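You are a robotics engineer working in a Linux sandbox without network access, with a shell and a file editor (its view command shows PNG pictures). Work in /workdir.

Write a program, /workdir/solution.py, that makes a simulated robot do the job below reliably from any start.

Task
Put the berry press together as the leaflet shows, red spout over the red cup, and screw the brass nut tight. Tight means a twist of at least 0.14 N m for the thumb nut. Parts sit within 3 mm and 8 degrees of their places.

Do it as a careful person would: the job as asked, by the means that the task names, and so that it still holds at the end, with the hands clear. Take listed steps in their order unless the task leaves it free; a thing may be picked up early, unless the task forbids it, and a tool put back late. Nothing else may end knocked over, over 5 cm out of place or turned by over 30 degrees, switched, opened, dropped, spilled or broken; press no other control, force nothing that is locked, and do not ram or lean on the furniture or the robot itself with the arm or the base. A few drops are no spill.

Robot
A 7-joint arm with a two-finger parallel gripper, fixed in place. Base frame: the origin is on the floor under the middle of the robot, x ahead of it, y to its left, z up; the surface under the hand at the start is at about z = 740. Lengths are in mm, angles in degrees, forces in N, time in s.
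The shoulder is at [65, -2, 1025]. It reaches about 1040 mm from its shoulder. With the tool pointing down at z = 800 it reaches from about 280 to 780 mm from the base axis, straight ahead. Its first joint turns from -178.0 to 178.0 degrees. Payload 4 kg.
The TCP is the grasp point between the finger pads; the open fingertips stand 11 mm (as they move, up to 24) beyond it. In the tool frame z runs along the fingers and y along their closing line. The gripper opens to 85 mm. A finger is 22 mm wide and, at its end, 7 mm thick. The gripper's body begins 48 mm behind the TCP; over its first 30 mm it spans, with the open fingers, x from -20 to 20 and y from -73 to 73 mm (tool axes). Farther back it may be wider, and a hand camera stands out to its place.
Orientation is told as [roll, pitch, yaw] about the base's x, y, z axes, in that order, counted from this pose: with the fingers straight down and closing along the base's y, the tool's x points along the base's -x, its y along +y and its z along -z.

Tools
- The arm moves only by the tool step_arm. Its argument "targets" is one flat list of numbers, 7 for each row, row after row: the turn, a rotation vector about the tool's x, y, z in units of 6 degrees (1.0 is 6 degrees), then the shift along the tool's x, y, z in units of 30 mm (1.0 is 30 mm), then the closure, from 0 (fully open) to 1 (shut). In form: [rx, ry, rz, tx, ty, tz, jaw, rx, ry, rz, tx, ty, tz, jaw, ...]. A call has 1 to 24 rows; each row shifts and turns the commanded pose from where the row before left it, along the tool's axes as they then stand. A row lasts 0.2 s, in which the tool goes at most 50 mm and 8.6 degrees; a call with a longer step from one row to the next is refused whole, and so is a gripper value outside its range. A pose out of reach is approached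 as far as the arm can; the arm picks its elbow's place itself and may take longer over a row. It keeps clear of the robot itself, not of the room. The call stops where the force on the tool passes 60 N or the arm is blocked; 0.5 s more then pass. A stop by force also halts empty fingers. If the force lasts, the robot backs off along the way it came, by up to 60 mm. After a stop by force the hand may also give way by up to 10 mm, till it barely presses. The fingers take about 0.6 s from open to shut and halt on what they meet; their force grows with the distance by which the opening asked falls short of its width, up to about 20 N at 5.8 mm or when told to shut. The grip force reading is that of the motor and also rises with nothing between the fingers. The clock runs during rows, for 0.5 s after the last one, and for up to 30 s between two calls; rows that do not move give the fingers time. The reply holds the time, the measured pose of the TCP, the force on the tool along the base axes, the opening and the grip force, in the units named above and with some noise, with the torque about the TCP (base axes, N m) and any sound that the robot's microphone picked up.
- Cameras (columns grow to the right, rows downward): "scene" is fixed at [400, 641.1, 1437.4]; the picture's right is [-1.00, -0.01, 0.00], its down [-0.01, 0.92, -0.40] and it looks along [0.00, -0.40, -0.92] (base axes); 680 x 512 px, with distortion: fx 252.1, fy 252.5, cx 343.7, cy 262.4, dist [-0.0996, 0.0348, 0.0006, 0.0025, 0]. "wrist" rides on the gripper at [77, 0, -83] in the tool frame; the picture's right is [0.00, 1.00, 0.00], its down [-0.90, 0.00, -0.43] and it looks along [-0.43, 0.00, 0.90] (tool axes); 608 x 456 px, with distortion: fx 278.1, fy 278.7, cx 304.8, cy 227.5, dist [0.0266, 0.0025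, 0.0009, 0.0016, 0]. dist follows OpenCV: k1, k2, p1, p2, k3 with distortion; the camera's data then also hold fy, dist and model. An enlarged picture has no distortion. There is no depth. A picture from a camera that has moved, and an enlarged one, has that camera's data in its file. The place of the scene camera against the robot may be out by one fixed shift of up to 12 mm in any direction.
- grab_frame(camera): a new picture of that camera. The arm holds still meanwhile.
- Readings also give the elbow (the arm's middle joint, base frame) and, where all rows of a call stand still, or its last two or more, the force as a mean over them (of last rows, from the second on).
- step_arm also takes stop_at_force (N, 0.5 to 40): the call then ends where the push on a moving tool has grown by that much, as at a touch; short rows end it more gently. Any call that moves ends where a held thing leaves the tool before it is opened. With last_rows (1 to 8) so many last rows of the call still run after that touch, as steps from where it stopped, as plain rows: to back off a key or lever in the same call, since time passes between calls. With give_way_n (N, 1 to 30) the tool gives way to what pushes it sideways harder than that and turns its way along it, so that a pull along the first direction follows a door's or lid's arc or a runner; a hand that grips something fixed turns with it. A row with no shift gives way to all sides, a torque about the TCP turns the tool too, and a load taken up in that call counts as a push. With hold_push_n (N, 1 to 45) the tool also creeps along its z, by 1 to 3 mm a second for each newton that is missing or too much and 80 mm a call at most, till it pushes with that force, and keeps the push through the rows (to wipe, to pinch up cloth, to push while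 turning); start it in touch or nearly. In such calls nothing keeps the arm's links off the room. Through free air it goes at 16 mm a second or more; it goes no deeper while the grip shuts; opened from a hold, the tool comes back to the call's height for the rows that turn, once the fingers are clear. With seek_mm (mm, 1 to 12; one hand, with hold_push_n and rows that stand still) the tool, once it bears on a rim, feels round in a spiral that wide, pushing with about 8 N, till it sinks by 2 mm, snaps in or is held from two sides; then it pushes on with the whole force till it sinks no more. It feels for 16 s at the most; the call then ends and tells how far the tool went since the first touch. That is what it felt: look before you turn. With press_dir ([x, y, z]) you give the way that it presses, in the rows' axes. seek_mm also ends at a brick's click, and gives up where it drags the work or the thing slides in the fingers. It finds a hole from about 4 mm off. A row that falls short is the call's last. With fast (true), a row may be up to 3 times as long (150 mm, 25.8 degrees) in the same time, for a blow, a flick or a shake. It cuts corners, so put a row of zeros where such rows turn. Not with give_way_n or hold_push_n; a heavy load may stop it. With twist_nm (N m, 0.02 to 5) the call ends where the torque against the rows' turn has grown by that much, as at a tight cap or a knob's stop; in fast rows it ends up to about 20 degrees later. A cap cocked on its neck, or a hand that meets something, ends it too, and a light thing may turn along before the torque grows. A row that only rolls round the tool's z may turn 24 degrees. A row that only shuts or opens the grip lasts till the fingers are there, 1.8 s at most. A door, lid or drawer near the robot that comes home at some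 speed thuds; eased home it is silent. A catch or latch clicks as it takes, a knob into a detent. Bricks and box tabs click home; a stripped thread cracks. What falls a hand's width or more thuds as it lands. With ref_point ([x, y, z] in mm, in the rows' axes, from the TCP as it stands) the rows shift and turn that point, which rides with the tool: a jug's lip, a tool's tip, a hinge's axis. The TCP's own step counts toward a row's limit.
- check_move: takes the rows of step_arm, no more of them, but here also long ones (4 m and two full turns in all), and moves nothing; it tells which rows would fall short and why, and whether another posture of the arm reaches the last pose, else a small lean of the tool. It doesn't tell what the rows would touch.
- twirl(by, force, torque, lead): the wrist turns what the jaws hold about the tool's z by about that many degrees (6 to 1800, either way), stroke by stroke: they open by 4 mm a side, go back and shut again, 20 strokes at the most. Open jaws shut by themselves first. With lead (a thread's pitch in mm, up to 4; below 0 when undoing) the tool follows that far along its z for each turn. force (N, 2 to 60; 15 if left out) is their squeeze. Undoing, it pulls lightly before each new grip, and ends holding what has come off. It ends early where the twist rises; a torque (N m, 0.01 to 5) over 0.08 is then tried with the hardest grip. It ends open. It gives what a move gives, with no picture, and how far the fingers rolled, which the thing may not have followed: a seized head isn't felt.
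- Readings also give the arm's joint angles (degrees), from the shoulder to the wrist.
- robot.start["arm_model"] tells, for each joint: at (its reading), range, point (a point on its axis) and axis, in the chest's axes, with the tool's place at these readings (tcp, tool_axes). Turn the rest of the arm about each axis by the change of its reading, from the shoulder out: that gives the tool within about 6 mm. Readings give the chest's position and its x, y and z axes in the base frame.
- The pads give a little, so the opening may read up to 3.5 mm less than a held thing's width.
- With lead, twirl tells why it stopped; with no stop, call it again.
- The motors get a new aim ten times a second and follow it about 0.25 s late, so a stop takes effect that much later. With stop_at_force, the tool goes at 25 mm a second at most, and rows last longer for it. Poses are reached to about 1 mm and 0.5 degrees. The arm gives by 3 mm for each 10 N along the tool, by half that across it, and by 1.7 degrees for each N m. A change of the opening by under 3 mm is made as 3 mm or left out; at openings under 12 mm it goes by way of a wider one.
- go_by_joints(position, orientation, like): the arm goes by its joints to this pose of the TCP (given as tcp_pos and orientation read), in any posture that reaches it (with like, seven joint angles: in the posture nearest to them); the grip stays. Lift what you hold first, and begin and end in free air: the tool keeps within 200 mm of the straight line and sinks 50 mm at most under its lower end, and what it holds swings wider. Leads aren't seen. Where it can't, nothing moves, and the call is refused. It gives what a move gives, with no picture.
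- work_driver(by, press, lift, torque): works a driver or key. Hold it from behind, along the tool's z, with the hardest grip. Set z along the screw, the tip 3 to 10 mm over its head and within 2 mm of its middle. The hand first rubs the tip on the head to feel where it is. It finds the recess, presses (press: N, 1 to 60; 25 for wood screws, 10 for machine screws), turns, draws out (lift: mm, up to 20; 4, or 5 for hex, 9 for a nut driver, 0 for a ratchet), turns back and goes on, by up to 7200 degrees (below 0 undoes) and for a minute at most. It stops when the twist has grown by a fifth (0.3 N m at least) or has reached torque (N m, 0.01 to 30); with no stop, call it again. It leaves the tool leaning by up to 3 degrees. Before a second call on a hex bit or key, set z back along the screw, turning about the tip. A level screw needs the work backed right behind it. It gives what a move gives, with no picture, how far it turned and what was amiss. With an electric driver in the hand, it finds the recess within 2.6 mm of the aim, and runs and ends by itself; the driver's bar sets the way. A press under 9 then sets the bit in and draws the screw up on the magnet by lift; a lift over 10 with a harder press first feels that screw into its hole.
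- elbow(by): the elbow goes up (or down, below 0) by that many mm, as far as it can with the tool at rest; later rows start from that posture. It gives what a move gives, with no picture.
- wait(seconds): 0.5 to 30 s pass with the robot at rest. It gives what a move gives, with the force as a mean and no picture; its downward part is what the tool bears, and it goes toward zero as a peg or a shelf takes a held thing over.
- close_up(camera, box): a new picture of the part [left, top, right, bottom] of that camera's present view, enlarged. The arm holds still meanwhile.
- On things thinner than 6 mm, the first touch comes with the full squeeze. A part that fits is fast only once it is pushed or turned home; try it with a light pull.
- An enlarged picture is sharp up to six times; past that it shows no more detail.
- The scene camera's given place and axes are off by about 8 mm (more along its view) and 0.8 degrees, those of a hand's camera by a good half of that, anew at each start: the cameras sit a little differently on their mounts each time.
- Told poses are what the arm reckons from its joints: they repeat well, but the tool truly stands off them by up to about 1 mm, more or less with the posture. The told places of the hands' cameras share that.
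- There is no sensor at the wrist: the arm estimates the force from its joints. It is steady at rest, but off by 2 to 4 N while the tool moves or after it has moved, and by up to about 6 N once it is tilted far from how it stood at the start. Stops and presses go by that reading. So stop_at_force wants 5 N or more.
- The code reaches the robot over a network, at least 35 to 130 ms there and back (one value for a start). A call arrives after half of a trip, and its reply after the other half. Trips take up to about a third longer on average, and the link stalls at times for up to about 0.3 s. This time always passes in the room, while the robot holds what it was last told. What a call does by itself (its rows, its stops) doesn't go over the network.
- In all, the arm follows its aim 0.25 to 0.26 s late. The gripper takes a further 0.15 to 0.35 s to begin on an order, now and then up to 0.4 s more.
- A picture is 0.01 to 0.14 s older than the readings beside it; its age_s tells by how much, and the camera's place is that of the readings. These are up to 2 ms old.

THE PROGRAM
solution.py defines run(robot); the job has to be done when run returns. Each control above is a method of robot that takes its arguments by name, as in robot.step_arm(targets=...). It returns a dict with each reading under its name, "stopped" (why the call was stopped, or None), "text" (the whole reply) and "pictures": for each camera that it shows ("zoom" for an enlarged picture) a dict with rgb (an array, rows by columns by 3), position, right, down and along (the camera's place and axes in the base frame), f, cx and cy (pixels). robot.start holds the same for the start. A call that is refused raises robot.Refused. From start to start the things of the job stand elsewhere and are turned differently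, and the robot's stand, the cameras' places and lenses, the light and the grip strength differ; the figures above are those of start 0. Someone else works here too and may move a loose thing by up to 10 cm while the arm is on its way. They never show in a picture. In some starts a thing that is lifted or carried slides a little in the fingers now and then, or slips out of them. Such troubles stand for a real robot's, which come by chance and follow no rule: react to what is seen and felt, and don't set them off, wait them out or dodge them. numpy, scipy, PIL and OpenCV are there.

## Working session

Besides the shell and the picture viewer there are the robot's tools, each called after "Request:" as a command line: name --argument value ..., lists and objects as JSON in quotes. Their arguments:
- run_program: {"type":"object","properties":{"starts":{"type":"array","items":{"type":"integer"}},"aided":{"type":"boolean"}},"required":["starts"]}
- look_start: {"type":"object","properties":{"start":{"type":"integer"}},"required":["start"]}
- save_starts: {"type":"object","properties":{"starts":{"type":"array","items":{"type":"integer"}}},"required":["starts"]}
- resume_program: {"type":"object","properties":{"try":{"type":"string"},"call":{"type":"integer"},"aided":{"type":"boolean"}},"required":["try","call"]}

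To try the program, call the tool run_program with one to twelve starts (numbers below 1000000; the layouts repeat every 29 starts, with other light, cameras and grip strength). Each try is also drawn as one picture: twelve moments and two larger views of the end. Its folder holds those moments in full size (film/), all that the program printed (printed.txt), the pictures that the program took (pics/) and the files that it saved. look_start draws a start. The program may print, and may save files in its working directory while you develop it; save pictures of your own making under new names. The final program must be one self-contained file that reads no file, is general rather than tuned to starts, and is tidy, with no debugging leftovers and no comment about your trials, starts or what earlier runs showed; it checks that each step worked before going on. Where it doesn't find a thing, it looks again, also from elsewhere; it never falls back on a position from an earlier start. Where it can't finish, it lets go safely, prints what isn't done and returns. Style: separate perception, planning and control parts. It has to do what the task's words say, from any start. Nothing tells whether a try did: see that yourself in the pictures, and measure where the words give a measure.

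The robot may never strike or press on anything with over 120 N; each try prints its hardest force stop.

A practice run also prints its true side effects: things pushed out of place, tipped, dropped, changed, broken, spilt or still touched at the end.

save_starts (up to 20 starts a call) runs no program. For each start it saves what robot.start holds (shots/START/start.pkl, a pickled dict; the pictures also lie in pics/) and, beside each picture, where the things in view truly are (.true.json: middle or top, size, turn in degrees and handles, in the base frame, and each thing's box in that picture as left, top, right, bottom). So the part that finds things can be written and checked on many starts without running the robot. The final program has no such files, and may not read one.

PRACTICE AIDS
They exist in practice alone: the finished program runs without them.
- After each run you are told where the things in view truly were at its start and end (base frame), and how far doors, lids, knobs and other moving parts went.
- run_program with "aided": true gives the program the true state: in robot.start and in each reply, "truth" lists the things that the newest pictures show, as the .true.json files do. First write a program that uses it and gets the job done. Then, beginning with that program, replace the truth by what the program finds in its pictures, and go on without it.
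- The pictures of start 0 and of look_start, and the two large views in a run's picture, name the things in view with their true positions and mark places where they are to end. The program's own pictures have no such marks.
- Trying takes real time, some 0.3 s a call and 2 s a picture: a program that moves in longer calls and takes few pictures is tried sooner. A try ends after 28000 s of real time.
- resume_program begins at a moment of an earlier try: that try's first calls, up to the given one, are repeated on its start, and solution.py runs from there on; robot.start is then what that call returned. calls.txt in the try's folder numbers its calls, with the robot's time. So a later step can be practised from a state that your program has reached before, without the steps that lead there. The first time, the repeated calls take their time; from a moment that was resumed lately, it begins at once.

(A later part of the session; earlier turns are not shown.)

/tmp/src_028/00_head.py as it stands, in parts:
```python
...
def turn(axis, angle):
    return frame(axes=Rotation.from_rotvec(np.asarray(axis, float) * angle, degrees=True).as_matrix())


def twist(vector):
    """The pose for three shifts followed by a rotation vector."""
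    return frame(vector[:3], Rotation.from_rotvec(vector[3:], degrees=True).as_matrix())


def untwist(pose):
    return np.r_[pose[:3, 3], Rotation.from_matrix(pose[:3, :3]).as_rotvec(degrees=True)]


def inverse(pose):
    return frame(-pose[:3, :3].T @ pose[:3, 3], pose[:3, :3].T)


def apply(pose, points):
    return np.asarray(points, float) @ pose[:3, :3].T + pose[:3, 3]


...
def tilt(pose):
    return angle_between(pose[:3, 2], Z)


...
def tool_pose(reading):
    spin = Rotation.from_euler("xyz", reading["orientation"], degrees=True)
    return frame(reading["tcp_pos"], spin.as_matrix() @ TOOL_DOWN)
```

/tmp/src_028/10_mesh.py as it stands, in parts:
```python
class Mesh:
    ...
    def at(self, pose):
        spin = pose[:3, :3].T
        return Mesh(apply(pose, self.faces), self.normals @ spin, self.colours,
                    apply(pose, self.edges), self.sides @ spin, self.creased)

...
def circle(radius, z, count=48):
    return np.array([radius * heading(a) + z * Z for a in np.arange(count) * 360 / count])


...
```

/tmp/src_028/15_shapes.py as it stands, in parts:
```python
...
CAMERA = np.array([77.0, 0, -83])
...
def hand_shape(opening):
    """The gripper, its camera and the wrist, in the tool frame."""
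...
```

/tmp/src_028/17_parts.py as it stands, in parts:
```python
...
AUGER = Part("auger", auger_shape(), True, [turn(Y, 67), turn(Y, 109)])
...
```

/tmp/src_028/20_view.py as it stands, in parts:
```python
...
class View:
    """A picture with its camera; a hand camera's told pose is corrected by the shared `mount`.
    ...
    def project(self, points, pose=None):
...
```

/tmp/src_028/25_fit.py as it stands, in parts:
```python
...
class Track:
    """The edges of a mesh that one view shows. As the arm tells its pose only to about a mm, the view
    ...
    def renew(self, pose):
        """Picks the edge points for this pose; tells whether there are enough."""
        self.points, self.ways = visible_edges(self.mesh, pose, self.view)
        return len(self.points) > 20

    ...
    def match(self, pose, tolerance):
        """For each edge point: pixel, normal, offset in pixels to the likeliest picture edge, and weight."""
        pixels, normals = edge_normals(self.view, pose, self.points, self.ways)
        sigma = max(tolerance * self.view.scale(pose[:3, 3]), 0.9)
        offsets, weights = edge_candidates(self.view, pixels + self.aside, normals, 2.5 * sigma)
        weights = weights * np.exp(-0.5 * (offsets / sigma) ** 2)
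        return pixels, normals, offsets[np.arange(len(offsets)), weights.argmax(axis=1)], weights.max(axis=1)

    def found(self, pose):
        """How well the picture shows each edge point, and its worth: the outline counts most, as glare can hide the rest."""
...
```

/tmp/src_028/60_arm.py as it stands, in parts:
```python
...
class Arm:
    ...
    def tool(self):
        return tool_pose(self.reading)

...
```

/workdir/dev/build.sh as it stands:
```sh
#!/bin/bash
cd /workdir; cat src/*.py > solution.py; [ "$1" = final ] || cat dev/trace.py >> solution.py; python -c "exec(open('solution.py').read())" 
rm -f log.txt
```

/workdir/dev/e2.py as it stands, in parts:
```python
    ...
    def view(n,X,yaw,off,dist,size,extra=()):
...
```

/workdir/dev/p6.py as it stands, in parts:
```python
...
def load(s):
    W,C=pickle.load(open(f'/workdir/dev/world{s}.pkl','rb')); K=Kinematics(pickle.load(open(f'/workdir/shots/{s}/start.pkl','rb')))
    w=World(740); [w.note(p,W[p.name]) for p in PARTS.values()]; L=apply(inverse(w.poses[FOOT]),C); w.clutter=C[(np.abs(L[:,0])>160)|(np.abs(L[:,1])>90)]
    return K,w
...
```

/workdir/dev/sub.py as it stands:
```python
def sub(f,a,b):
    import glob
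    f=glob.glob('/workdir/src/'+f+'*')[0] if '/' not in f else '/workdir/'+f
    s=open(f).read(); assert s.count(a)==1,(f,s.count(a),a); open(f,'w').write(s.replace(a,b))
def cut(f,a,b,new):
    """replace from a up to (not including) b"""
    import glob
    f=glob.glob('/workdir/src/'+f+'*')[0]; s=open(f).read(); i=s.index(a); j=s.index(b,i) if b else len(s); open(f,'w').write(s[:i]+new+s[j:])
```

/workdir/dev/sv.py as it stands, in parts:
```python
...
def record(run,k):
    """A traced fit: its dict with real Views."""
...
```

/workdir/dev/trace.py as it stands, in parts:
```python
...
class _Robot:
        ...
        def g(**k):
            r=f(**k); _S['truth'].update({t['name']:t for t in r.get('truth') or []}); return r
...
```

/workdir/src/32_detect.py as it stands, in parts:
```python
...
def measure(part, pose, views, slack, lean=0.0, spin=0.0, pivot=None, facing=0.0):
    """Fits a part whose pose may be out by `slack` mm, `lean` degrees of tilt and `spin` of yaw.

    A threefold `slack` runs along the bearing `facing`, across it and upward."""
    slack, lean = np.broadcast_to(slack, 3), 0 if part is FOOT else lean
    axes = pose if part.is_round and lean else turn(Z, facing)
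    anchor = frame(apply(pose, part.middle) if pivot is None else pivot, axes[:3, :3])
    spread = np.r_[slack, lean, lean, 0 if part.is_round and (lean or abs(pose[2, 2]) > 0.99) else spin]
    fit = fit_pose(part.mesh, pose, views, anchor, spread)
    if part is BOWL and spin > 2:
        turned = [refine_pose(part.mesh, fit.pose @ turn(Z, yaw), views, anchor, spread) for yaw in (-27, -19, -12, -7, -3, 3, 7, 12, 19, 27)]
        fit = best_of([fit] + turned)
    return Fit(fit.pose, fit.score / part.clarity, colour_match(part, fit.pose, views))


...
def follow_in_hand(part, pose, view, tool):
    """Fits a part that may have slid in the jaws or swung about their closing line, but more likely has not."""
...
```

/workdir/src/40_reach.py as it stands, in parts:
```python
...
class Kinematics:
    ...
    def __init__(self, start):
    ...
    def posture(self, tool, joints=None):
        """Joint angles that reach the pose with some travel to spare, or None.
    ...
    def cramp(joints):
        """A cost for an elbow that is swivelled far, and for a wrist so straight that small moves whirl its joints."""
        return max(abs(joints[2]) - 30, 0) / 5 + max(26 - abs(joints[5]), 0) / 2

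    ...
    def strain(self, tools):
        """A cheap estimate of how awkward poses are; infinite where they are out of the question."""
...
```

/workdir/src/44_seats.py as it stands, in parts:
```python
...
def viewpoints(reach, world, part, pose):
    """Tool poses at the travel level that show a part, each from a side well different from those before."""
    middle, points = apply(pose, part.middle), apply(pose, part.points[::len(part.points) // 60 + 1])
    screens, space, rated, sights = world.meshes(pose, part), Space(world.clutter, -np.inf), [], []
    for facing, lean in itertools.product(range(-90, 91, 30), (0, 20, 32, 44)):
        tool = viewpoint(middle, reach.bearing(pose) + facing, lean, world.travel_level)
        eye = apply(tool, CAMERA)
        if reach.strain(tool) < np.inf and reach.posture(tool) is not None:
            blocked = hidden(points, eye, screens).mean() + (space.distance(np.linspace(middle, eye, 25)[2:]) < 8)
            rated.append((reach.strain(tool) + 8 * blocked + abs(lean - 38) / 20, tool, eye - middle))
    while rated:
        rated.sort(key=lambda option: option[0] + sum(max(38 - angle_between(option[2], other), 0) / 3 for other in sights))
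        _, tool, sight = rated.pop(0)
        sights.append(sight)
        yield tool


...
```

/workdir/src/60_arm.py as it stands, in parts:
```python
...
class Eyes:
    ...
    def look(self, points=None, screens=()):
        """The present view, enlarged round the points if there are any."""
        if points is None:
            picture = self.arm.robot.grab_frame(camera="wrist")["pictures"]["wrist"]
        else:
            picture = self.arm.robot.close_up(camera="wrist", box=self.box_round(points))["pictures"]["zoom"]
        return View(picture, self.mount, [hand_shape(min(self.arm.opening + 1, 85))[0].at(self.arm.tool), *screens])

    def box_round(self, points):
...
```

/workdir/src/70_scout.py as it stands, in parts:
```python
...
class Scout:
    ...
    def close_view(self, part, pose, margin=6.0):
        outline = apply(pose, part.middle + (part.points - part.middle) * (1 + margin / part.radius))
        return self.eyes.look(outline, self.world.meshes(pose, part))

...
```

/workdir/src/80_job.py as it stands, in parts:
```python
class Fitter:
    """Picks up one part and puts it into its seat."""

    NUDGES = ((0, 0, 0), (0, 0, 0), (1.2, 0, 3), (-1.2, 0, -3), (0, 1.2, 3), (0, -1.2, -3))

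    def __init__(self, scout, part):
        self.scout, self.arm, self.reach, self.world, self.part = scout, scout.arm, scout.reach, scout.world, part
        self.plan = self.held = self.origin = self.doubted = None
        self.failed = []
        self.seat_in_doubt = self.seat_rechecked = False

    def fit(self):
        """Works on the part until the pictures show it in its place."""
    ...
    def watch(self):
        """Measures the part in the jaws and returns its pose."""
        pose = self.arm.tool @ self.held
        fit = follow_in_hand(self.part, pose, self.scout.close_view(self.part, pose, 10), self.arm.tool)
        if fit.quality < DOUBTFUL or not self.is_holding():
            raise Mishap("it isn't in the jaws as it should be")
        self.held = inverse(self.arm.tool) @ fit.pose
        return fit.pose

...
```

```bash
cd /workdir; cat > /tmp/e.py <<'E'
exec(open('/workdir/dev/sub.py').read())
sub('44','''        eye = apply(tool, CAMERA)
        if reach.strain(tool) < np.inf and reach.posture(tool) is not None:
''','''        eye, posture = apply(tool, CAMERA), reach.posture(tool) if reach.strain(tool) < np.inf else None
        if posture is not None:
''')
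sub('44','''rated.append((reach.strain(tool) + 8 * blocked + abs(lean - 38) / 20, tool, eye - middle))''','''rated.append((reach.strain(tool) + reach.cramp(posture) + 8 * blocked + abs(lean - 38) / 20, tool, eye - middle))''')
sub('80','''    NUDGES = ((0, 0, 0), (0, 0, 0), (1.2, 0, 3), (-1.2, 0, -3), (0, 1.2, 3), (0, -1.2, -3))
''','''    NUDGES = ((0, 0, 0), (0, 0, 0), (1.3, 0, 3), (-1.3, 0, -3), (0, 1.3, 3), (0, -1.3, -3),
              (1.9, 1.9, 0), (-1.9, -1.9, 0), (1.9, -1.9, 0), (-1.9, 1.9, 0))
''')
E
python /tmp/e.py; cat > /tmp/t.py <<'E'
exec(open('/workdir/dev/sv.py').read())
for k in (59,60,61):
  d=record('029_start7',k); p=d['part']; v=d['views'][0]
  for a in ((.15,.05,.05),(1.5,3,3),(5,10,8)):
    f=measure(p,d['pose'],[v],*a,pivot=v.tool[:3,3]); print(k,a,round(f.score,2),round(f.colour,2),round(tilt(f.pose),1))
E
OMP_NUM_THREADS=1 python /tmp/t.py; cat src/20_view.py | sed -n 1,110p
```

```text
59 (0.15, 0.05, 0.05) 0.77 0.49 0.1
59 (1.5, 3, 3) 0.82 0.48 0.5
59 (5, 10, 8) 0.75 0.49 0.1
60 (0.15, 0.05, 0.05) 0.71 0.49 0.6
60 (1.5, 3, 3) 0.73 0.47 0.6
60 (5, 10, 8) 0.71 0.49 1.0
61 (0.15, 0.05, 0.05) 0.37 0.4 0.9
61 (1.5, 3, 3) 0.37 0.43 0.8
61 (5, 10, 8) 0.37 0.45 11.1

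# ======================================================================================
# Perception
# ======================================================================================

TINT_OF = np.array([GREEN, RED, CREAM, DARK, BRASS, BIRCH, -1, CREAM, CREAM, -1])


def ramp(value, zero, one):
    return np.clip((value - zero) / (one - zero), 0, 1)


def tint_maps(rgb):
    """How well each pixel matches the colours GREEN to WOOD, from 0 to 1; WOOD is the table top's."""
    r, g, b = np.log(cv2.GaussianBlur(rgb.astype(np.float32), (0, 0), 0.8) + 8).transpose(2, 0, 1)
    warm, yellow = r - g, g - b
    woody = (np.abs(warm - 0.3) < 0.12) & (np.abs(yellow - 0.38) < 0.2)
    wood = [np.median(v[woody]) if woody.mean() > 0.1 else usual for v, usual in ((warm, 0.26), (yellow, 0.32), (g, 4.5))]
    share = (warm * wood[0] + yellow * wood[1]) / (wood[0] ** 2 + wood[1] ** 2)
    stray = np.hypot(warm - share * wood[0], yellow - share * wood[1])
    light = g - wood[2]
    grey = ramp(share, 0.65, 0.45) * ramp(share, -0.6, -0.4) * ramp(stray, 0.2, 0.13)
    return np.dstack([ramp(warm, -0.08, -0.18) * ramp(yellow, 0.6, 0.45) * ramp(yellow, -0.1, 0),
                      ramp(warm - 0.6 * yellow, 0.22, 0.38),
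                      grey * ramp(light, -0.35, 0.15),
                      grey * ramp(light, 0.25, -0.1),
                      ramp(yellow - warm, 0.2, 0.36) * ramp(warm, -0.1, 0.05),
                      ramp(share, 0.35, 0.55) * ramp(stray, 0.2, 0.14) * ramp(light, 0.2, 0.45),
                      ramp(share, 0.4, 0.6) * ramp(share, 2.1, 1.8) * ramp(stray, 0.15, 0.1)]).astype(np.float32)


class View:
    """A picture with its camera; a hand camera's told pose is corrected by the shared `mount`.

    `screens` are meshes that may hide what is looked for, the robot's own hand first."""

    def __init__(self, picture, mount, screens=()):
        self.rgb = np.asarray(picture["rgb"])
        self.size = np.array(self.rgb.shape[1::-1])
        self.focal = np.array([picture["f"], picture.get("fy", picture["f"])], float)
        self.centre = np.array([picture["cx"], picture["cy"]], float)
        self.distortion = np.array(picture.get("dist", np.zeros(5)), float)
        axes = np.array([picture[key] for key in ("right", "down", "along")], float).T
        self.told = frame(picture["position"], Rotation.from_matrix(axes).as_matrix())
        self.mount, self.screens, self.edge_fields = mount, list(screens), {}
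        self.smooth = np.sqrt(cv2.GaussianBlur(self.rgb.astype(np.float32), (0, 0), 0.8) + 8) * 16

    @property
    def pose(self):
        return self.told @ self.mount

    @cached_property
    def tints(self):
        return tint_maps(self.rgb)

    @cached_property
    def unscreened(self):
        """1 where the picture isn't covered by the robot's own hand."""
        return 1 - self.silhouette(self.screens[:1], 5)

    def edge_field(self, blur):
        """Edge strength times (cos, sin) of twice the edge's direction, spread over about `blur` pixels."""
        level = round(2 * np.log2(max(blur, 0.7)))
        if level not in self.edge_fields:
            dx, dy = (cv2.Sobel(self.smooth, cv2.CV_32F, *order, scale=0.125) for order in ((1, 0), (0, 1)))
            xx, xy, yy = (dx * dx).sum(axis=2), (dx * dy).sum(axis=2), (dy * dy).sum(axis=2)
            field = np.dstack([xx - yy, 2 * xy]) / (xx + yy + 30)[..., None]
            self.edge_fields[level] = cv2.GaussianBlur(field, (0, 0), 2 ** (level / 2))
        return self.edge_fields[level]

    def silhouette(self, meshes, margin):
        """1 where the meshes lie in the picture, grown by `margin` pixels."""
        mask = np.zeros(self.rgb.shape[:2], np.uint8)
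        for mesh in meshes:
            ahead = apply(inverse(self.pose), mesh.faces)[..., 2].min(axis=1) > 10
            for corners in self.project(mesh.faces[ahead]):
                cv2.fillConvexPoly(mask, corners.round().astype(np.int32), 1)
        return cv2.dilate(mask, np.ones((2 * margin + 1,) * 2, np.uint8)).astype(np.float32)

    def project(self, points, pose=None):
        local = apply(inverse(self.pose if pose is None else pose), points)
        x, y = np.moveaxis(np.clip(local[..., :2] / np.maximum(local[..., 2:], 1.0), -2, 2), -1, 0)
        k1, k2, p1, p2, _ = self.distortion
        r2 = x * x + y * y
        gain = 1 + k1 * r2 + k2 * r2 * r2
        bent = [x * gain + 2 * p1 * x * y + p2 * (r2 + 2 * x * x), y * gain + 2 * p2 * x * y + p1 * (r2 + 2 * y * y)]
        return np.stack(bent, axis=-1) * self.focal + self.centre

    def rays(self, pixels):
        """The directions of these pixels in the camera's own frame."""
        matrix = np.array([[self.focal[0], 0, self.centre[0]], [0, self.focal[1], self.centre[1]], [0, 0, 1]])
        flat = cv2.undistortPoints(np.asarray(pixels, float).reshape(-1, 1, 2), matrix, self.distortion)[:, 0]
        return unit(np.c_[flat, np.ones(len(flat))])

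    def on_level(self, pixels, z):
        """Where the rays through these pixels reach the height z."""
        rays = self.rays(pixels) @ self.pose[:3, :3].T
        return self.pose[:3, 3] + rays * ((z - self.pose[2, 3]) / np.minimum(rays[:, 2:], -1e-3))

    def contains(self, pixels, margin=2):
        return np.all((pixels >= margin) & (pixels < self.size - 1 - margin), axis=-1)

    def scale(self, point):
        """Pixels per mm at a point."""
        return self.focal[0] / max((point - self.pose[:3, 3]) @ self.pose[:3, 2], 1.0)

    def sample(self, image, pixels, border=cv2.BORDER_REPLICATE):
        grid = pixels.astype(np.float32).reshape(len(pixels), -1, 2)
        values = cv2.remap(image, grid, None, cv2.INTER_LINEAR, borderMode=border)
        return values.reshape(pixels.shape[:-1] + image.shape[2:])
```

```bash
cd /workdir; cat > /tmp/t.py <<'E'
exec(open('/workdir/dev/sv.py').read())
st=pickle.load(open('/workdir/shots/7/start.pkl','rb')); cam=inverse(tool_pose(st))@View(st['pictures']['wrist'],np.eye(4)).told
held=None
for k in range(49,62):
  d=record('029_start7',k); p=d['part']; v=d['views'][0]
  if p is not AUGER: continue
  T=v.told@inverse(cam)
  if held is None: held=inverse(v.tool)@d['pose']
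  f=follow_in_hand(p,T@held,v,T); new=inverse(T)@f.pose
  print(k,'lag',untwist(inverse(v.tool)@T).round(2),round(f.score,2),'moved',untwist(inverse(held)@new).round(1),round(tilt(f.pose),1),d['truth']['tilt']); held=new
print(open('/workdir/runs/029_start7/pics/'+v.file.split('/')[-1][:-4]+'.json').read()[:600])
E
OMP_NUM_THREADS=1 python /tmp/t.py
```

```text
49 lag [ 0.2   0.29 -0.17  0.05 -0.12  0.  ] 0.86 moved [ 0.5  0.2  0.4  0.4 -0.2 -0. ] 0.1 0
51 lag [ 0.02  0.71 -0.26  0.08 -0.1   0.03] 0.82 moved [-0.   0.1  0.4  0.1  0.1  0. ] 0.3 0
52 lag [ 0.29  0.2   0.33  0.02 -0.14  0.02] 0.85 moved [ 0.1 -0.  -0.  -0.  -0.1 -0. ] 2.0 2
53 lag [ 0.13  0.45 -0.07  0.04 -0.16  0.1 ] 0.82 moved [-0.1 -0.  -0.3  0.   0.2  0. ] 1.9 2
54 lag [ 0.06  0.36  0.23  0.02 -0.15  0.09] 0.83 moved [-0.1 -0.  -0.  -0.   0.  -0. ] 1.9 2
55 lag [ 0.31  0.35  0.23  0.09 -0.15  0.09] 0.84 moved [-0.1 -0.   0.  -0.   0.1  0. ] 1.3 2
56 lag [ 0.41  0.4  -0.12  0.1  -0.14  0.07] 0.83 moved [-0.1  0.1  0.1  0.   0.   0. ] 1.8 2
57 lag [ 0.31  0.38  0.11  0.13 -0.16  0.03] 0.81 moved [-0.4 -0.  -0.4 -0.   0.3  0. ] 2.0 3
58 lag [ 0.12  0.16  0.05  0.03 -0.1   0.07] 0.82 moved [-0.1  0.   0.   0.   0.   0. ] 1.4 2
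59 lag [ 0.19  0.26  0.39  0.02 -0.16  0.09] 0.84 moved [-0.  -0.2 -0.7 -0.2 -0.1  0. ] 1.0 2
60 lag [ 0.54  0.28  0.16  0.1  -0.13  0.02] 0.8 moved [-0.7  0.1 -0.4  0.   0.3  0. ] 2.0 2
61 lag [ 0.01  0.22 -0.1   0.05 -0.15  0.08] 0.55 moved [18.5 -6.   0.4 -5.2 -8.2 -0.4] 10.2 2
{"position": [448.2, 537.5, 1168.6], "right": [0.8606, -0.5092, 0.0092], "down": [-0.5092, -0.8603, 0.0235], "along": [-0.004, -0.0249, -0.9997], "f": 852.3, "cx": 317.5, "cy": 69.4, "age_s": 0.048}
```

```bash
cd /workdir; sed -n 110,175p src/20_view.py; cat >> /tmp/t.py <<'E'
ims=[]
for k in (59,60,61):
  d=record('029_start7',k); v=d['views'][0]; T=v.told@inverse(cam)
  if k==59: d0=record('029_start7',58); held=inverse(d0['views'][0].told@inverse(cam))@d0['fit']
  pose=T@held; t=Track(AUGER.mesh,v); t.renew(pose); f,w=t.found(pose); print(k,len(f),np.average(f,weights=w), measure(AUGER,pose,[v],.15,.05,.05,pivot=T[:3,3]).score)
  im=v.rgb[...,::-1].copy()
  for u,a in zip(v.project(apply(pose,t.points)).round().astype(int),f): cv2.circle(im,tuple(map(int,u)),1,(0,255,0) if a>.5 else (255,0,255),-1)
  ims.append(im)
cv2.imwrite('/tmp/g.jpg',np.hstack(ims))
E
OMP_NUM_THREADS=1 python /tmp/t.py | tail -3
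```

```text
        return values.reshape(pixels.shape[:-1] + image.shape[2:])


def hidden(points, eye, meshes):
    """Which points lie behind an opaque face of the meshes, seen from the eye."""
    rays = (points - eye).astype(np.float32)
    result = np.zeros(len(points), bool)
    for mesh in meshes:
        corners = mesh.faces - eye
        depth = np.sum(corners[:, 0] * mesh.normals, axis=1)
        front = (depth < 0) & (mesh.colours != CLEAR)
        corners, depth = corners[front], depth[front].astype(np.float32)
        walls = np.cross(corners, np.roll(corners, -1, axis=1)).astype(np.float32)
        behind = rays @ mesh.normals[front].T.astype(np.float32) < depth - 0.3
        for k in range(4):
            behind &= rays @ walls[:, k].T <= 0
        result |= behind.any(axis=1)
    return result


def visible_edges(mesh, pose, view, count=500):
    """Points on the creases and outlines that the view shows, and their directions (own frame)."""
    eye = view.pose[:3, 3]
    own_eye = apply(inverse(pose), eye)
    facing = np.einsum("ijk,ik->ij", mesh.sides, own_eye - mesh.edges.mean(axis=1)) > 0
    edges = mesh.edges[(facing[:, 0] != facing[:, 1]) | (mesh.creased & facing.any(axis=1))]
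    way = edges[:, 1] - edges[:, 0]
    ends = view.project(apply(pose, edges))
    lengths = np.linalg.norm(ends[:, 1] - ends[:, 0], axis=1) * view.contains(ends, -view.size[0] / 3).any(axis=1)
    marks = np.r_[0, np.cumsum(lengths)]
    spots = np.linspace(0, marks[-1], min(count, int(marks[-1] / 2)) + 2)[1:-1]
    index = np.searchsorted(marks, spots) - 1
    points = edges[index, 0] + way[index] * ((spots - marks[index]) / lengths[index])[:, None]
    world = apply(pose, points)
    keep = view.contains(view.project(world), 4) & ~hidden(points, own_eye, [mesh]) & ~hidden(world, eye, view.screens)
    return points[keep], unit(way[index])[keep]


def edge_normals(view, pose, points, ways):
    pixels = view.project(apply(pose, points))
    along = unit(view.project(apply(pose, points + 0.2 * ways)) - pixels)
    return pixels, along[:, ::-1] * (1, -1)


def edge_profile(view, pixels, normals, reach):
    """The strength of the edges that cross each normal, from -reach to reach pixels."""
    steps = np.arange(-reach - 1, reach + 2)[None, :, None]
    along = normals[:, None, ::-1] * (1, -1)
    line = pixels[:, None] + steps * normals[:, None]
    colours = sum(view.sample(view.smooth, line + k * along) for k in (-3, -1.5, 0, 1.5, 3)) / 5
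    return np.linalg.norm(colours[:, 2:] - colours[:, :-2], axis=2) / 2


def edge_candidates(view, pixels, normals, reach, count=4):
    """Offsets along each normal of its strongest edges, and their weights from 0 to 1."""
    strength = edge_profile(view, pixels, normals, int(reach) + 2)
    left, middle, right = strength[:, :-2], strength[:, 1:-1], strength[:, 2:]
    peaks = np.where((middle > left) & (middle >= right) & (middle > 1.5), middle, 0)
    offsets = np.arange(middle.shape[1]) - middle.shape[1] // 2 \
        + 0.5 * (left - right) / np.minimum(left - 2 * middle + right, -1e-6)
    best = np.argsort(-peaks, axis=1)[:, :count]
    peaks = np.take_along_axis(peaks, best, axis=1)
    return np.take_along_axis(offsets, best, axis=1), peaks / (peaks + 6)

59 311 0.8115369902776757 0.7698865530643876
60 313 0.7931465634513495 0.7733114149279545
61 311 0.7972319439197227 0.7719926901056693
```

View /tmp/g.jpg

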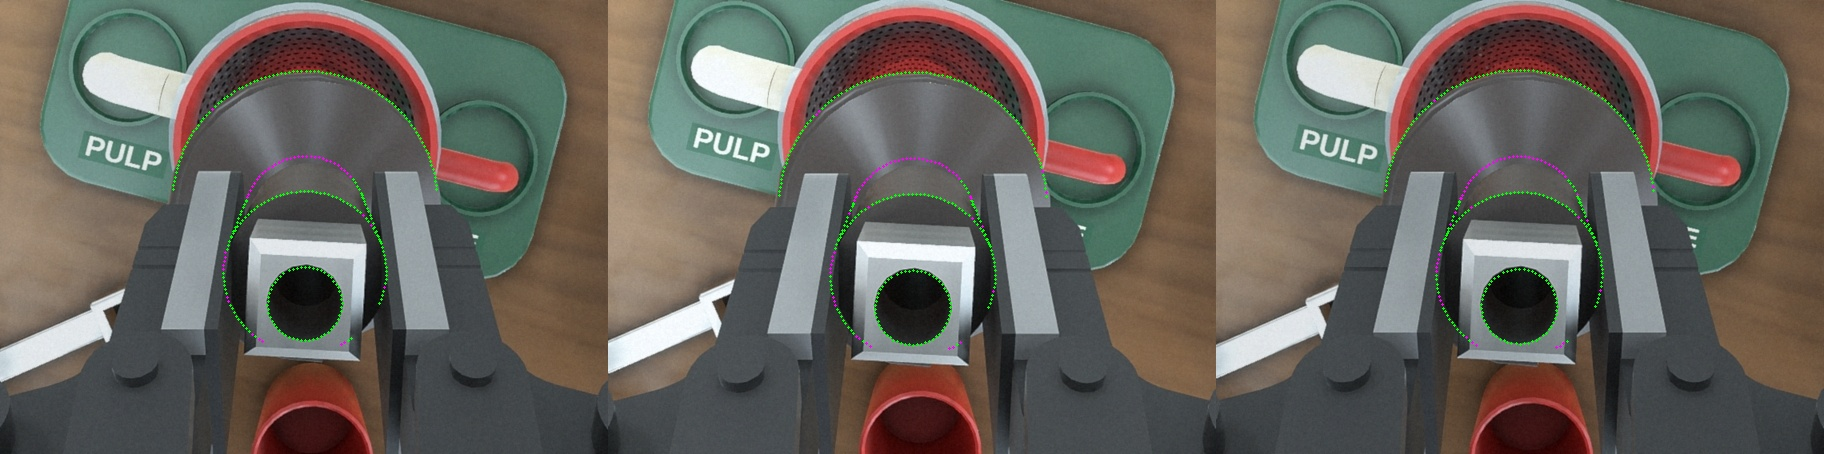

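```bash
cd /workdir; cat > /tmp/t.py <<'E'
exec(open('/workdir/dev/sv.py').read())
ims=[]
d=record('029_start7',61); v=d['views'][0]; T=v.tool
for pose in (d['pose'],measure(AUGER,d['pose'],[v],.15,.05,.05,pivot=T[:3,3]).pose,measure(AUGER,d['pose'],[v],1.5,3,3,pivot=T[:3,3]).pose):
  t=Track(AUGER.mesh,v); t.renew(pose); f,w=t.found(pose); print(len(f),np.average(f,weights=w),untwist(inverse(d['pose'])@pose).round(2))
  im=v.rgb[...,::-1].copy()
  for u,a in zip(v.project(apply(pose,t.points)).round().astype(int),f): cv2.circle(im,tuple(map(int,u)),1,(0,255,0) if a>.5 else (255,0,255),-1)
  ims.append(im[:,100:500])
cv2.imwrite('/tmp/g.jpg',np.hstack(ims))
E
OMP_NUM_THREADS=1 python /tmp/t.py | tail -3
```

```text
313 0.6783475866845052 [ 0.  0.  0. -0.  0. -0.]
264 0.3758073869082422 [-1.49  0.9   6.49  0.12  0.18 -0.  ]
258 0.37883154349119325 [-1.35  0.82  4.94 -0.07 -0.32  0.  ]
```

View /tmp/g.jpg

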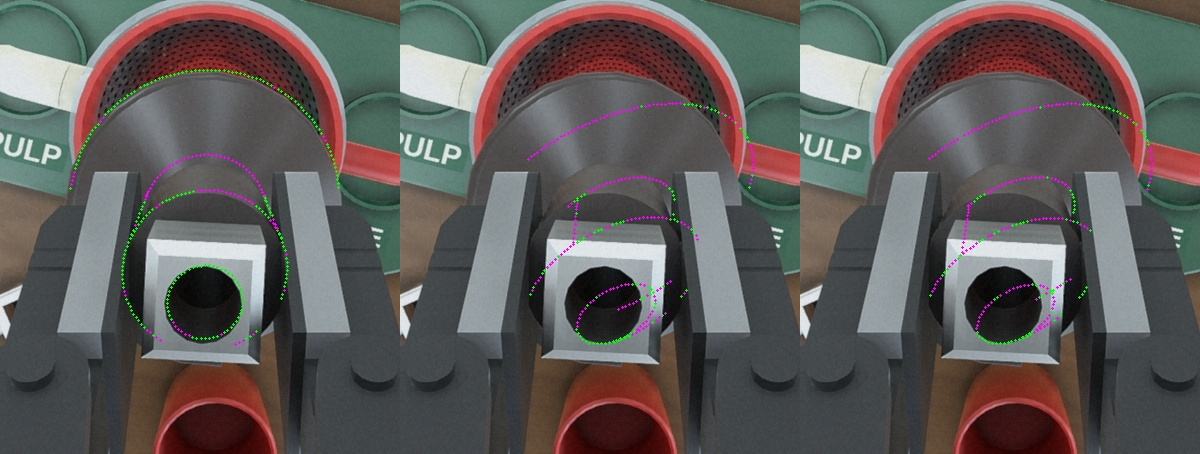

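```bash
cd /workdir; cat > /tmp/e.py <<'E'
exec(open('/workdir/dev/sub.py').read())
sub('32','''    axes = pose if part.is_round and lean else turn(Z, facing)
''','''    pose = twist(untwist(pose))  # keeps rounding errors from growing from fit to fit
    axes = pose if part.is_round and lean else turn(Z, facing)
''')
sub('60','''        return View(picture, self.mount, [hand_shape(min(self.arm.opening + 1, 85))[0].at(self.arm.tool), *screens])
''','''        view = View(picture, self.mount)
        view.screens = [hand_shape(min(self.arm.opening + 1, 85))[0].at(self.tool_at(view)), *screens]
        return view

    def tool_at(self, view):
        """The tool's pose at the moment of a view; after a move the arm still creeps a little."""
        return view.told @ inverse(self.camera)
''')
sub('20','''    def __init__(self, picture, mount, screens=()):''','''    def __init__(self, picture, mount, screens=()):''')
sub('80','''        pose = self.arm.tool @ self.held
        fit = follow_in_hand(self.part, pose, self.scout.close_view(self.part, pose, 10), self.arm.tool)
''','''        view = self.scout.close_view(self.part, self.arm.tool @ self.held, 10)
        tool = self.scout.eyes.tool_at(view)
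        fit = follow_in_hand(self.part, tool @ self.held, view, tool)
''')
sub('80','''        self.held = inverse(self.arm.tool) @ fit.pose
''','''        self.held = inverse(tool) @ fit.pose
''')
E
python /tmp/e.py; cat > /tmp/t.py <<'E'
exec(open('/workdir/dev/sv.py').read())
import re
# auger in hand: both modes
for run in sorted(r.split('/')[-1] for p in ('025','028','029') for r in glob.glob(f'/workdir/runs/{p}_*')):
    o=[]
    for l in open(f'/workdir/runs/{run}/log.txt'):
        g=re.match(r'\[\d+\] o(\d+) watch auger s([\d.]+).*?moved\((.*?)\)\((.*?)\)',l)
        if g: o.append(f"{np.linalg.norm([float(x) for x in g[4].split()]):.1f}")
    log=open(f'/workdir/runs/{run}/log.txt').read()
    print(run,' '.join(o),'| stops',log.count('follow False {'))
E
python /tmp/t.py
```

```text
025_start12 0.5 0.1 0.1 0.1 | stops 0
025_start13 0.7 0.1 0.0 0.0 | stops 0
025_start14 1.0 0.6 0.7 0.1 0.6 0.5 0.4 | stops 0
025_start2 0.5 0.3 0.1 0.1 | stops 2
025_start29 0.6 0.4 0.2 0.1 | stops 0
025_start32 0.3 0.2 0.3 0.2 | stops 6
025_start33 2.4 1.4 0.1 0.3 | stops 3
025_start35 1.2 0.4 0.1 0.3 | stops 13
025_start37 0.5 0.3 0.3 0.1 | stops 2
025_start6 0.7 0.4 0.1 0.0 | stops 0
028_start15 0.3 0.3 0.8 0.1 | stops 0
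028_start16 0.6 0.3 0.4 0.3 | stops 1
028_start17 0.4 0.2 0.2 0.1 | stops 0
028_start18 0.8 0.4 0.0 0.4 | stops 0
028_start19 0.4 0.1 0.1 0.0 | stops 0
028_start20 0.9 0.4 0.2 0.1 | stops 0
028_start21 0.4 0.1 0.1 0.1 | stops 0
028_start22 0.1 1.4 0.1 0.8 | stops 0
029_start1 0.1 0.2 0.3 0.0 | stops 0
029_start11 0.6 0.1 0.1 0.0 | stops 0
029_start15 0.7 0.1 0.1 0.0 | stops 0
029_start7 0.6 2.0 0.1 0.8 0.1 0.1 0.0 0.6 0.1 0.2 0.2 12.6 0.8 0.6 0.1 0.1 0.1 | stops 12
```

```bash
cd /workdir; dev/build.sh
```

```text
(no output)
```

Request:
run_program --starts '[87,88,89,90,91,92,93,94,95,96,97,98]' --aided true

```text
start 87: the simulator could not run this start; take another

start 88: the simulator could not run this start; take another

start 89: the simulator could not run this start; take another

start 90: the program ran to its end; ended at 1146 s after 490 calls; force stops 0; side effects: none; picture: runs/030_start90/film.png
truly, at the start (base frame, mm): berry press foot middle [476.0, 496.0, 854.0], turned -51.0 degrees; pulp cup middle [133.0, 539.0, 769.0], turned 93.0 degrees; juice cup middle [470.0, 152.0, 769.0], turned -120.0 degrees; press bowl middle [219.0, 724.0, 773.0], turned 54.0 degrees; cone sieve middle [63.0, 633.0, 774.0], turned 44.0 degrees; auger middle [359.0, 258.0, 794.0], turned -124.0 degrees; hopper middle [655.0, 338.0, 755.0], turned 118.0 degrees; berry press crank middle [256.0, 436.0, 762.0], turned -112.0 degrees; thumb nut middle [569.0, 166.0, 754.0], turned -45.0 degrees; green hood middle [57.0, 750.0, 765.0], turned -45.0 degrees
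truly, at the end (base frame, mm): berry press foot middle [476.0, 496.0, 854.0], turned -50.0 degrees; pulp cup middle [419.0, 564.0, 785.0], turned -18.0 degrees; juice cup middle [533.0, 425.0, 785.0], turned -141.0 degrees; press bowl middle [475.0, 496.0, 857.0], turned -51.0 degrees; cone sieve middle [476.0, 495.0, 874.0], turned -70.0 degrees; auger middle [476.0, 496.0, 898.0], turned 110.0 degrees; hopper middle [475.0, 495.0, 916.0], turned 157.0 degrees; berry press crank middle [435.0, 480.0, 957.0], turned -160.0 degrees; thumb nut middle [476.0, 496.0, 964.0], turned 114.0 degrees; leaflet middle [589.0, 675.0, 873.0], turned -44.0 degrees; drying board middle [515.0, 228.0, 763.0], turned -45.0 degrees
truly, parts that move: egg box lid turns from 0 (shut) to 150 (open) degrees: -0 at the start, -0 to -0 on the way, -0 at the end
The press is put together and its nut is tight.
None 173

start 91: the simulator could not run this start; take another

start 92: the simulator could not run this start; take another

start 93: the simulator could not run this start; take another

start 94: the program ran to its end; ended at 1277 s after 547 calls; force stops 0; side effects: none; picture: runs/030_start94/film.png
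truly, at the start (base frame, mm): berry press foot middle [435.0, 513.0, 854.0], turned -45.0 degrees; pulp cup middle [163.0, 643.0, 769.0], turned -15.0 degrees; juice cup middle [359.0, 376.0, 769.0], turned 134.0 degrees; press bowl middle [260.0, 745.0, 773.0], turned 154.0 degrees; cone sieve middle [111.0, 503.0, 774.0], turned 102.0 degrees; auger middle [450.0, 168.0, 794.0], turned 146.0 degrees; hopper middle [586.0, 326.0, 755.0], turned -147.0 degrees; berry press crank middle [262.0, 475.0, 762.0], turned 173.0 degrees; thumb nut middle [609.0, 206.0, 749.0], turned -83.0 degrees; egg box lid middle [665.0, -70.0, 814.0], turned to -0.0 degrees (shut 0.0, open 150.0); drying board middle [499.0, 210.0, 763.0], turned -40.0 degrees; egg box middle [665.0, -71.0, 773.0], turned 145.0 degrees
truly, at the end (base frame, mm): berry press foot middle [435.0, 513.0, 854.0], turned -45.0 degrees; pulp cup middle [370.0, 577.0, 785.0], turned -75.0 degrees; juice cup middle [498.0, 450.0, 785.0], turned -133.0 degrees; press bowl middle [434.0, 513.0, 857.0], turned -45.0 degrees; cone sieve middle [435.0, 512.0, 874.0], turned -2.0 degrees; auger middle [434.0, 513.0, 898.0], turned -139.0 degrees; hopper middle [434.0, 512.0, 916.0], turned -116.0 degrees; berry press crank middle [467.0, 541.0, 957.0], turned 41.0 degrees; thumb nut middle [435.0, 513.0, 964.0], turned -37.0 degrees; leaflet middle [608.0, 618.0, 873.0], turned -46.0 degrees; drying board middle [499.0, 210.0, 763.0], turned -40.0 degrees
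truly, parts that move: egg box lid turns from 0 (shut) to 150 (open) degrees: -0 at the start, -0 to -0 on the way, -0 at the end
The press is put together and its nut is tight.
['it is no longer where it was'] 197

start 95: the program ran to its end; ended at 1088 s after 496 calls; force stops 0; side effects: none; picture: runs/030_start95/film.png
truly, at the start (base frame, mm): berry press foot middle [489.0, 529.0, 854.0], turned -46.0 degrees; pulp cup middle [228.0, 595.0, 769.0], turned -37.0 degrees; juice cup middle [341.0, 389.0, 769.0], turned -130.0 degrees; press bowl middle [289.0, 704.0, 773.0], turned -28.0 degrees; cone sieve middle [294.0, 512.0, 774.0], turned 51.0 degrees; auger middle [595.0, 150.0, 763.0], turned 92.0 degrees; hopper middle [651.0, 344.0, 755.0], turned -3.0 degrees; berry press crank middle [430.0, 346.0, 762.0], turned 86.0 degrees; thumb nut middle [503.0, 157.0, 749.0], turned -177.0 degrees
truly, at the end (base frame, mm): berry press foot middle [488.0, 529.0, 854.0], turned -46.0 degrees; pulp cup middle [426.0, 594.0, 785.0], turned -68.0 degrees; juice cup middle [551.0, 464.0, 785.0], turned -160.0 degrees; press bowl middle [488.0, 531.0, 857.0], turned -46.0 degrees; cone sieve middle [488.0, 529.0, 874.0], turned 23.0 degrees; auger middle [488.0, 529.0, 898.0], turned 106.0 degrees; hopper middle [488.0, 529.0, 916.0], turned 11.0 degrees; berry press crank middle [530.0, 541.0, 957.0], turned 16.0 degrees; thumb nut middle [488.0, 529.0, 964.0], turned -87.0 degrees; drying board middle [529.0, 273.0, 763.0], turned -49.0 degrees; leaflet middle [630.0, 681.0, 873.0], turned -39.0 degrees
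truly, parts that move: egg box lid turns from 0 (shut) to 150 (open) degrees: -0 at the start, -0 to -0 on the way, -0 at the end
The press is put together and its nut is tight.
None 170

start 96: the program did not end by itself; ended at 63 s after 27 calls; force stops 0; side effects: none; picture: runs/030_start96/film.png
truly, at the start (base frame, mm): berry press foot middle [314.0, 489.0, 854.0], turned 131.0 degrees; pulp cup middle [174.0, 435.0, 769.0], turned -174.0 degrees; juice cup middle [284.0, 319.0, 769.0], turned 11.0 degrees; press bowl middle [162.0, 670.0, 773.0], turned 39.0 degrees; cone sieve middle [-9.0, 670.0, 774.0], turned 136.0 degrees; auger middle [358.0, 243.0, 806.0], turned -45.0 degrees; hopper middle [482.0, 355.0, 755.0], turned 127.0 degrees; berry press crank middle [80.0, 485.0, 762.0], turned 49.0 degrees; thumb nut middle [462.0, 227.0, 749.0], turned 80.0 degrees; drying board middle [373.0, 228.0, 763.0], turned -45.0 degrees; egg box lid middle [524.0, -70.0, 814.0], turned to -0.0 degrees (shut 0.0, open 150.0); egg box middle [523.0, -71.0, 773.0], turned 145.0 degrees
truly, at the end (base frame, mm): berry press foot middle [314.0, 489.0, 854.0], turned 131.0 degrees; pulp cup middle [174.0, 435.0, 769.0], turned -174.0 degrees; juice cup middle [284.0, 319.0, 769.0], turned 11.0 degrees; press bowl middle [162.0, 670.0, 773.0], turned 39.0 degrees; cone sieve middle [-9.0, 670.0, 774.0], turned 136.0 degrees; auger middle [358.0, 243.0, 806.0], turned -45.0 degrees; hopper middle [482.0, 355.0, 755.0], turned 127.0 degrees; berry press crank middle [80.0, 485.0, 762.0], turned 49.0 degrees; thumb nut middle [462.0, 227.0, 749.0], turned 80.0 degrees; green hood middle [-85.0, 750.0, 765.0], turned -45.0 degrees
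truly, parts that move: egg box lid turns from 0 (shut) to 150 (open) degrees: -0 at the start, -0 to -0 on the way, -0 at the end

start 97: the program ran to its end; ended at 1062 s after 481 calls; force stops 0; side effects: none; picture: runs/030_start97/film.png
truly, at the start (base frame, mm): berry press foot middle [405.0, 451.0, 854.0], turned -38.0 degrees; pulp cup middle [145.0, 379.0, 769.0], turned -36.0 degrees; juice cup middle [207.0, 443.0, 769.0], turned -39.0 degrees; press bowl middle [159.0, 633.0, 773.0], turned 5.0 degrees; cone sieve middle [63.0, 471.0, 774.0], turned 175.0 degrees; auger middle [317.0, 172.0, 794.0], turned 72.0 degrees; hopper middle [566.0, 284.0, 755.0], turned -18.0 degrees; berry press crank middle [323.0, 335.0, 762.0], turned -19.0 degrees; thumb nut middle [378.0, 231.0, 749.0], turned -147.0 degrees; egg box lid middle [594.0, -141.0, 814.0], turned to -0.0 degrees (shut 0.0, open 150.0); drying board middle [444.0, 157.0, 763.0], turned -45.0 degrees; egg box middle [594.0, -142.0, 773.0], turned 145.0 degrees
truly, at the end (base frame, mm): berry press foot middle [405.0, 451.0, 854.0], turned -38.0 degrees; pulp cup middle [333.0, 507.0, 785.0], turned -45.0 degrees; juice cup middle [475.0, 395.0, 785.0], turned -92.0 degrees; press bowl middle [404.0, 451.0, 857.0], turned -38.0 degrees; cone sieve middle [405.0, 451.0, 874.0], turned 63.0 degrees; auger middle [405.0, 451.0, 898.0], turned 57.0 degrees; hopper middle [405.0, 451.0, 916.0], turned 18.0 degrees; berry press crank middle [441.0, 428.0, 957.0], turned -33.0 degrees; thumb nut middle [405.0, 451.0, 964.0], turned -96.0 degrees; leaflet middle [522.0, 600.0, 873.0], turned -45.0 degrees; drying board middle [444.0, 157.0, 763.0], turned -45.0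 degrees
truly, parts that move: egg box lid turns from 0 (shut) to 150 (open) degrees: -0 at the start, -0 to -0 on the way, -0 at the end
The press is put together and its nut is tight.
None 162

start 98: the simulator could not run this start; take another
```

```bash
cd /workdir; df -h . /tmp | cat; free -m; du -sh runs; ls runs | grep 030; ls runs/030_start96 | head; cat runs/030_start96/printed.txt | tail; tail -5 runs/030_start96/calls.txt | cut -c1-200; cat runs/030_start96/log.txt | tail -5; ls runs/030_start87 2>/dev/null; ps aux --sort=-%cpu | head -5 | cut -c1-150
```

```text
Filesystem      Size  Used Avail Use% Mounted on
/dev/vda        252G  6.0G   76G   8% /
/dev/vda        252G  6.0G   76G   8% /
               total        used        free      shared  buff/cache   available
Mem:            3984         365        3496          13         361        3619
Swap:              0           0           0
4.6G	runs
030_start87
030_start88
030_start89
030_start90
030_start91
030_start92
030_start93
030_start94
030_start95
030_start96
030_start97
030_start98
calls.txt
film
film.png
log.txt
pics
printed.txt
solution.py
23 59.4 s step_arm
24 59.5 s grab_frame
25 61.4 s go_by_joints
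26 62.6 s step_arm
27 62.6 s grab_frame
[63] mount (4.86 3.60 1.21 0.04 0.47 0.24)
[63] detect foot 8 ['0.78(315 489)', '0.27(487 586)', '0.22(545 539)']
[63] detect drying board 8 ['0.51(374 228)', '0.32(374 192)', '0.31(409 227)']
[63] detect pulp cup 8 ['0.57(5 802)', '0.50(4 831)', '0.48(4 831)']
[63] detect juice cup 8 ['0.85(284 319)', '0.54(284 319)', '0.41(271 339)']
log.txt
pics
printed.txt
solution.py
USER       PID %CPU %MEM    VSZ   RSS TTY      STAT START   TIME COMMAND
root         1  0.4  0.3  66728 14168 ?        S<Ll Dec26   3:06 /process_api --firecracker-init --addr 0.0.0.0:2024 --max-ws-buffer-size 32768 --bloc
root      9617  0.3  0.0      0     0 ?        I    05:08   0:05 [kdamond.0]
root     11144  0.0  0.0      0     0 ?        I    05:24   0:00 [kworker/1:1-cgroup_pidlist_destroy]
```

```bash
cd /workdir; for s in 87 88 89 91 92 93 98 96 90 94; do echo "$s: $(ls runs/030_start$s | wc -l) files; pics $(ls runs/030_start$s/pics | wc -l); $(tail -1 runs/030_start$s/log.txt | cut -c1-100); $(tail -c 300 runs/030_start$s/printed.txt | tr '\n' ' ') $(stat -c %y runs/030_start$s/log.txt | cut -c12-19)"; done; dmesg 2>/dev/null | grep -i "oom\|killed" | tail -5 | cut -c1-220
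```

```text
87: 4 files; pics 22; [62] detect pulp cup 8 ['0.76(251 441)', '0.52(137 803)', '0.49(142 829)'];  05:09:14
88: 4 files; pics 22; [62] detect juice cup 8 ['0.73(380 417)', '0.60(381 417)', '0.49(159 604)'];  05:09:37
89: 4 files; pics 22; [63] detect juice cup 8 ['0.74(405 144)', '0.47(404 144)', '0.45(114 514)'];  05:10:17
91: 4 files; pics 24; [71] detect juice cup 8 ['0.82(575 81)', '0.62(575 81)', '0.45(533 473)'];  05:00:57
92: 4 files; pics 22; [64] detect juice cup 8 ['0.72(419 238)', '0.55(418 238)', '0.36(417 256)'];  05:00:42
93: 4 files; pics 22; [64] detect juice cup 8 ['0.90(431 301)', '0.66(431 302)', '0.47(222 559)'];  05:00:31
98: 4 files; pics 26; [74] detect juice cup 8 ['0.78(287 401)', '0.64(287 401)', '0.51(256 416)'];  05:10:07
96: 7 files; pics 22; [63] detect juice cup 8 ['0.85(284 319)', '0.54(284 319)', '0.41(271 339)'];  05:00:24
90: 179 files; pics 214; [1146] o82 inspect nut s0.83 c0.85 at(475.4 493.9 954.5) tilt 2.9 moved(-0.8 -0.0 -7.7)(0.4 1.9 -0.1; The press is put together and its nut is tight. None 173  05:32:40
94: 199 files; pics 246; [1276] o91 inspect nut s0.80 c0.83 at(433.8 512.0 953.7) tilt 1.5 moved(-0.4 -0.0 -7.1)(0.2 1.1 -0.0; The press is put together and its nut is tight. ['it is no longer where it was'] 197  05:33:24
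```

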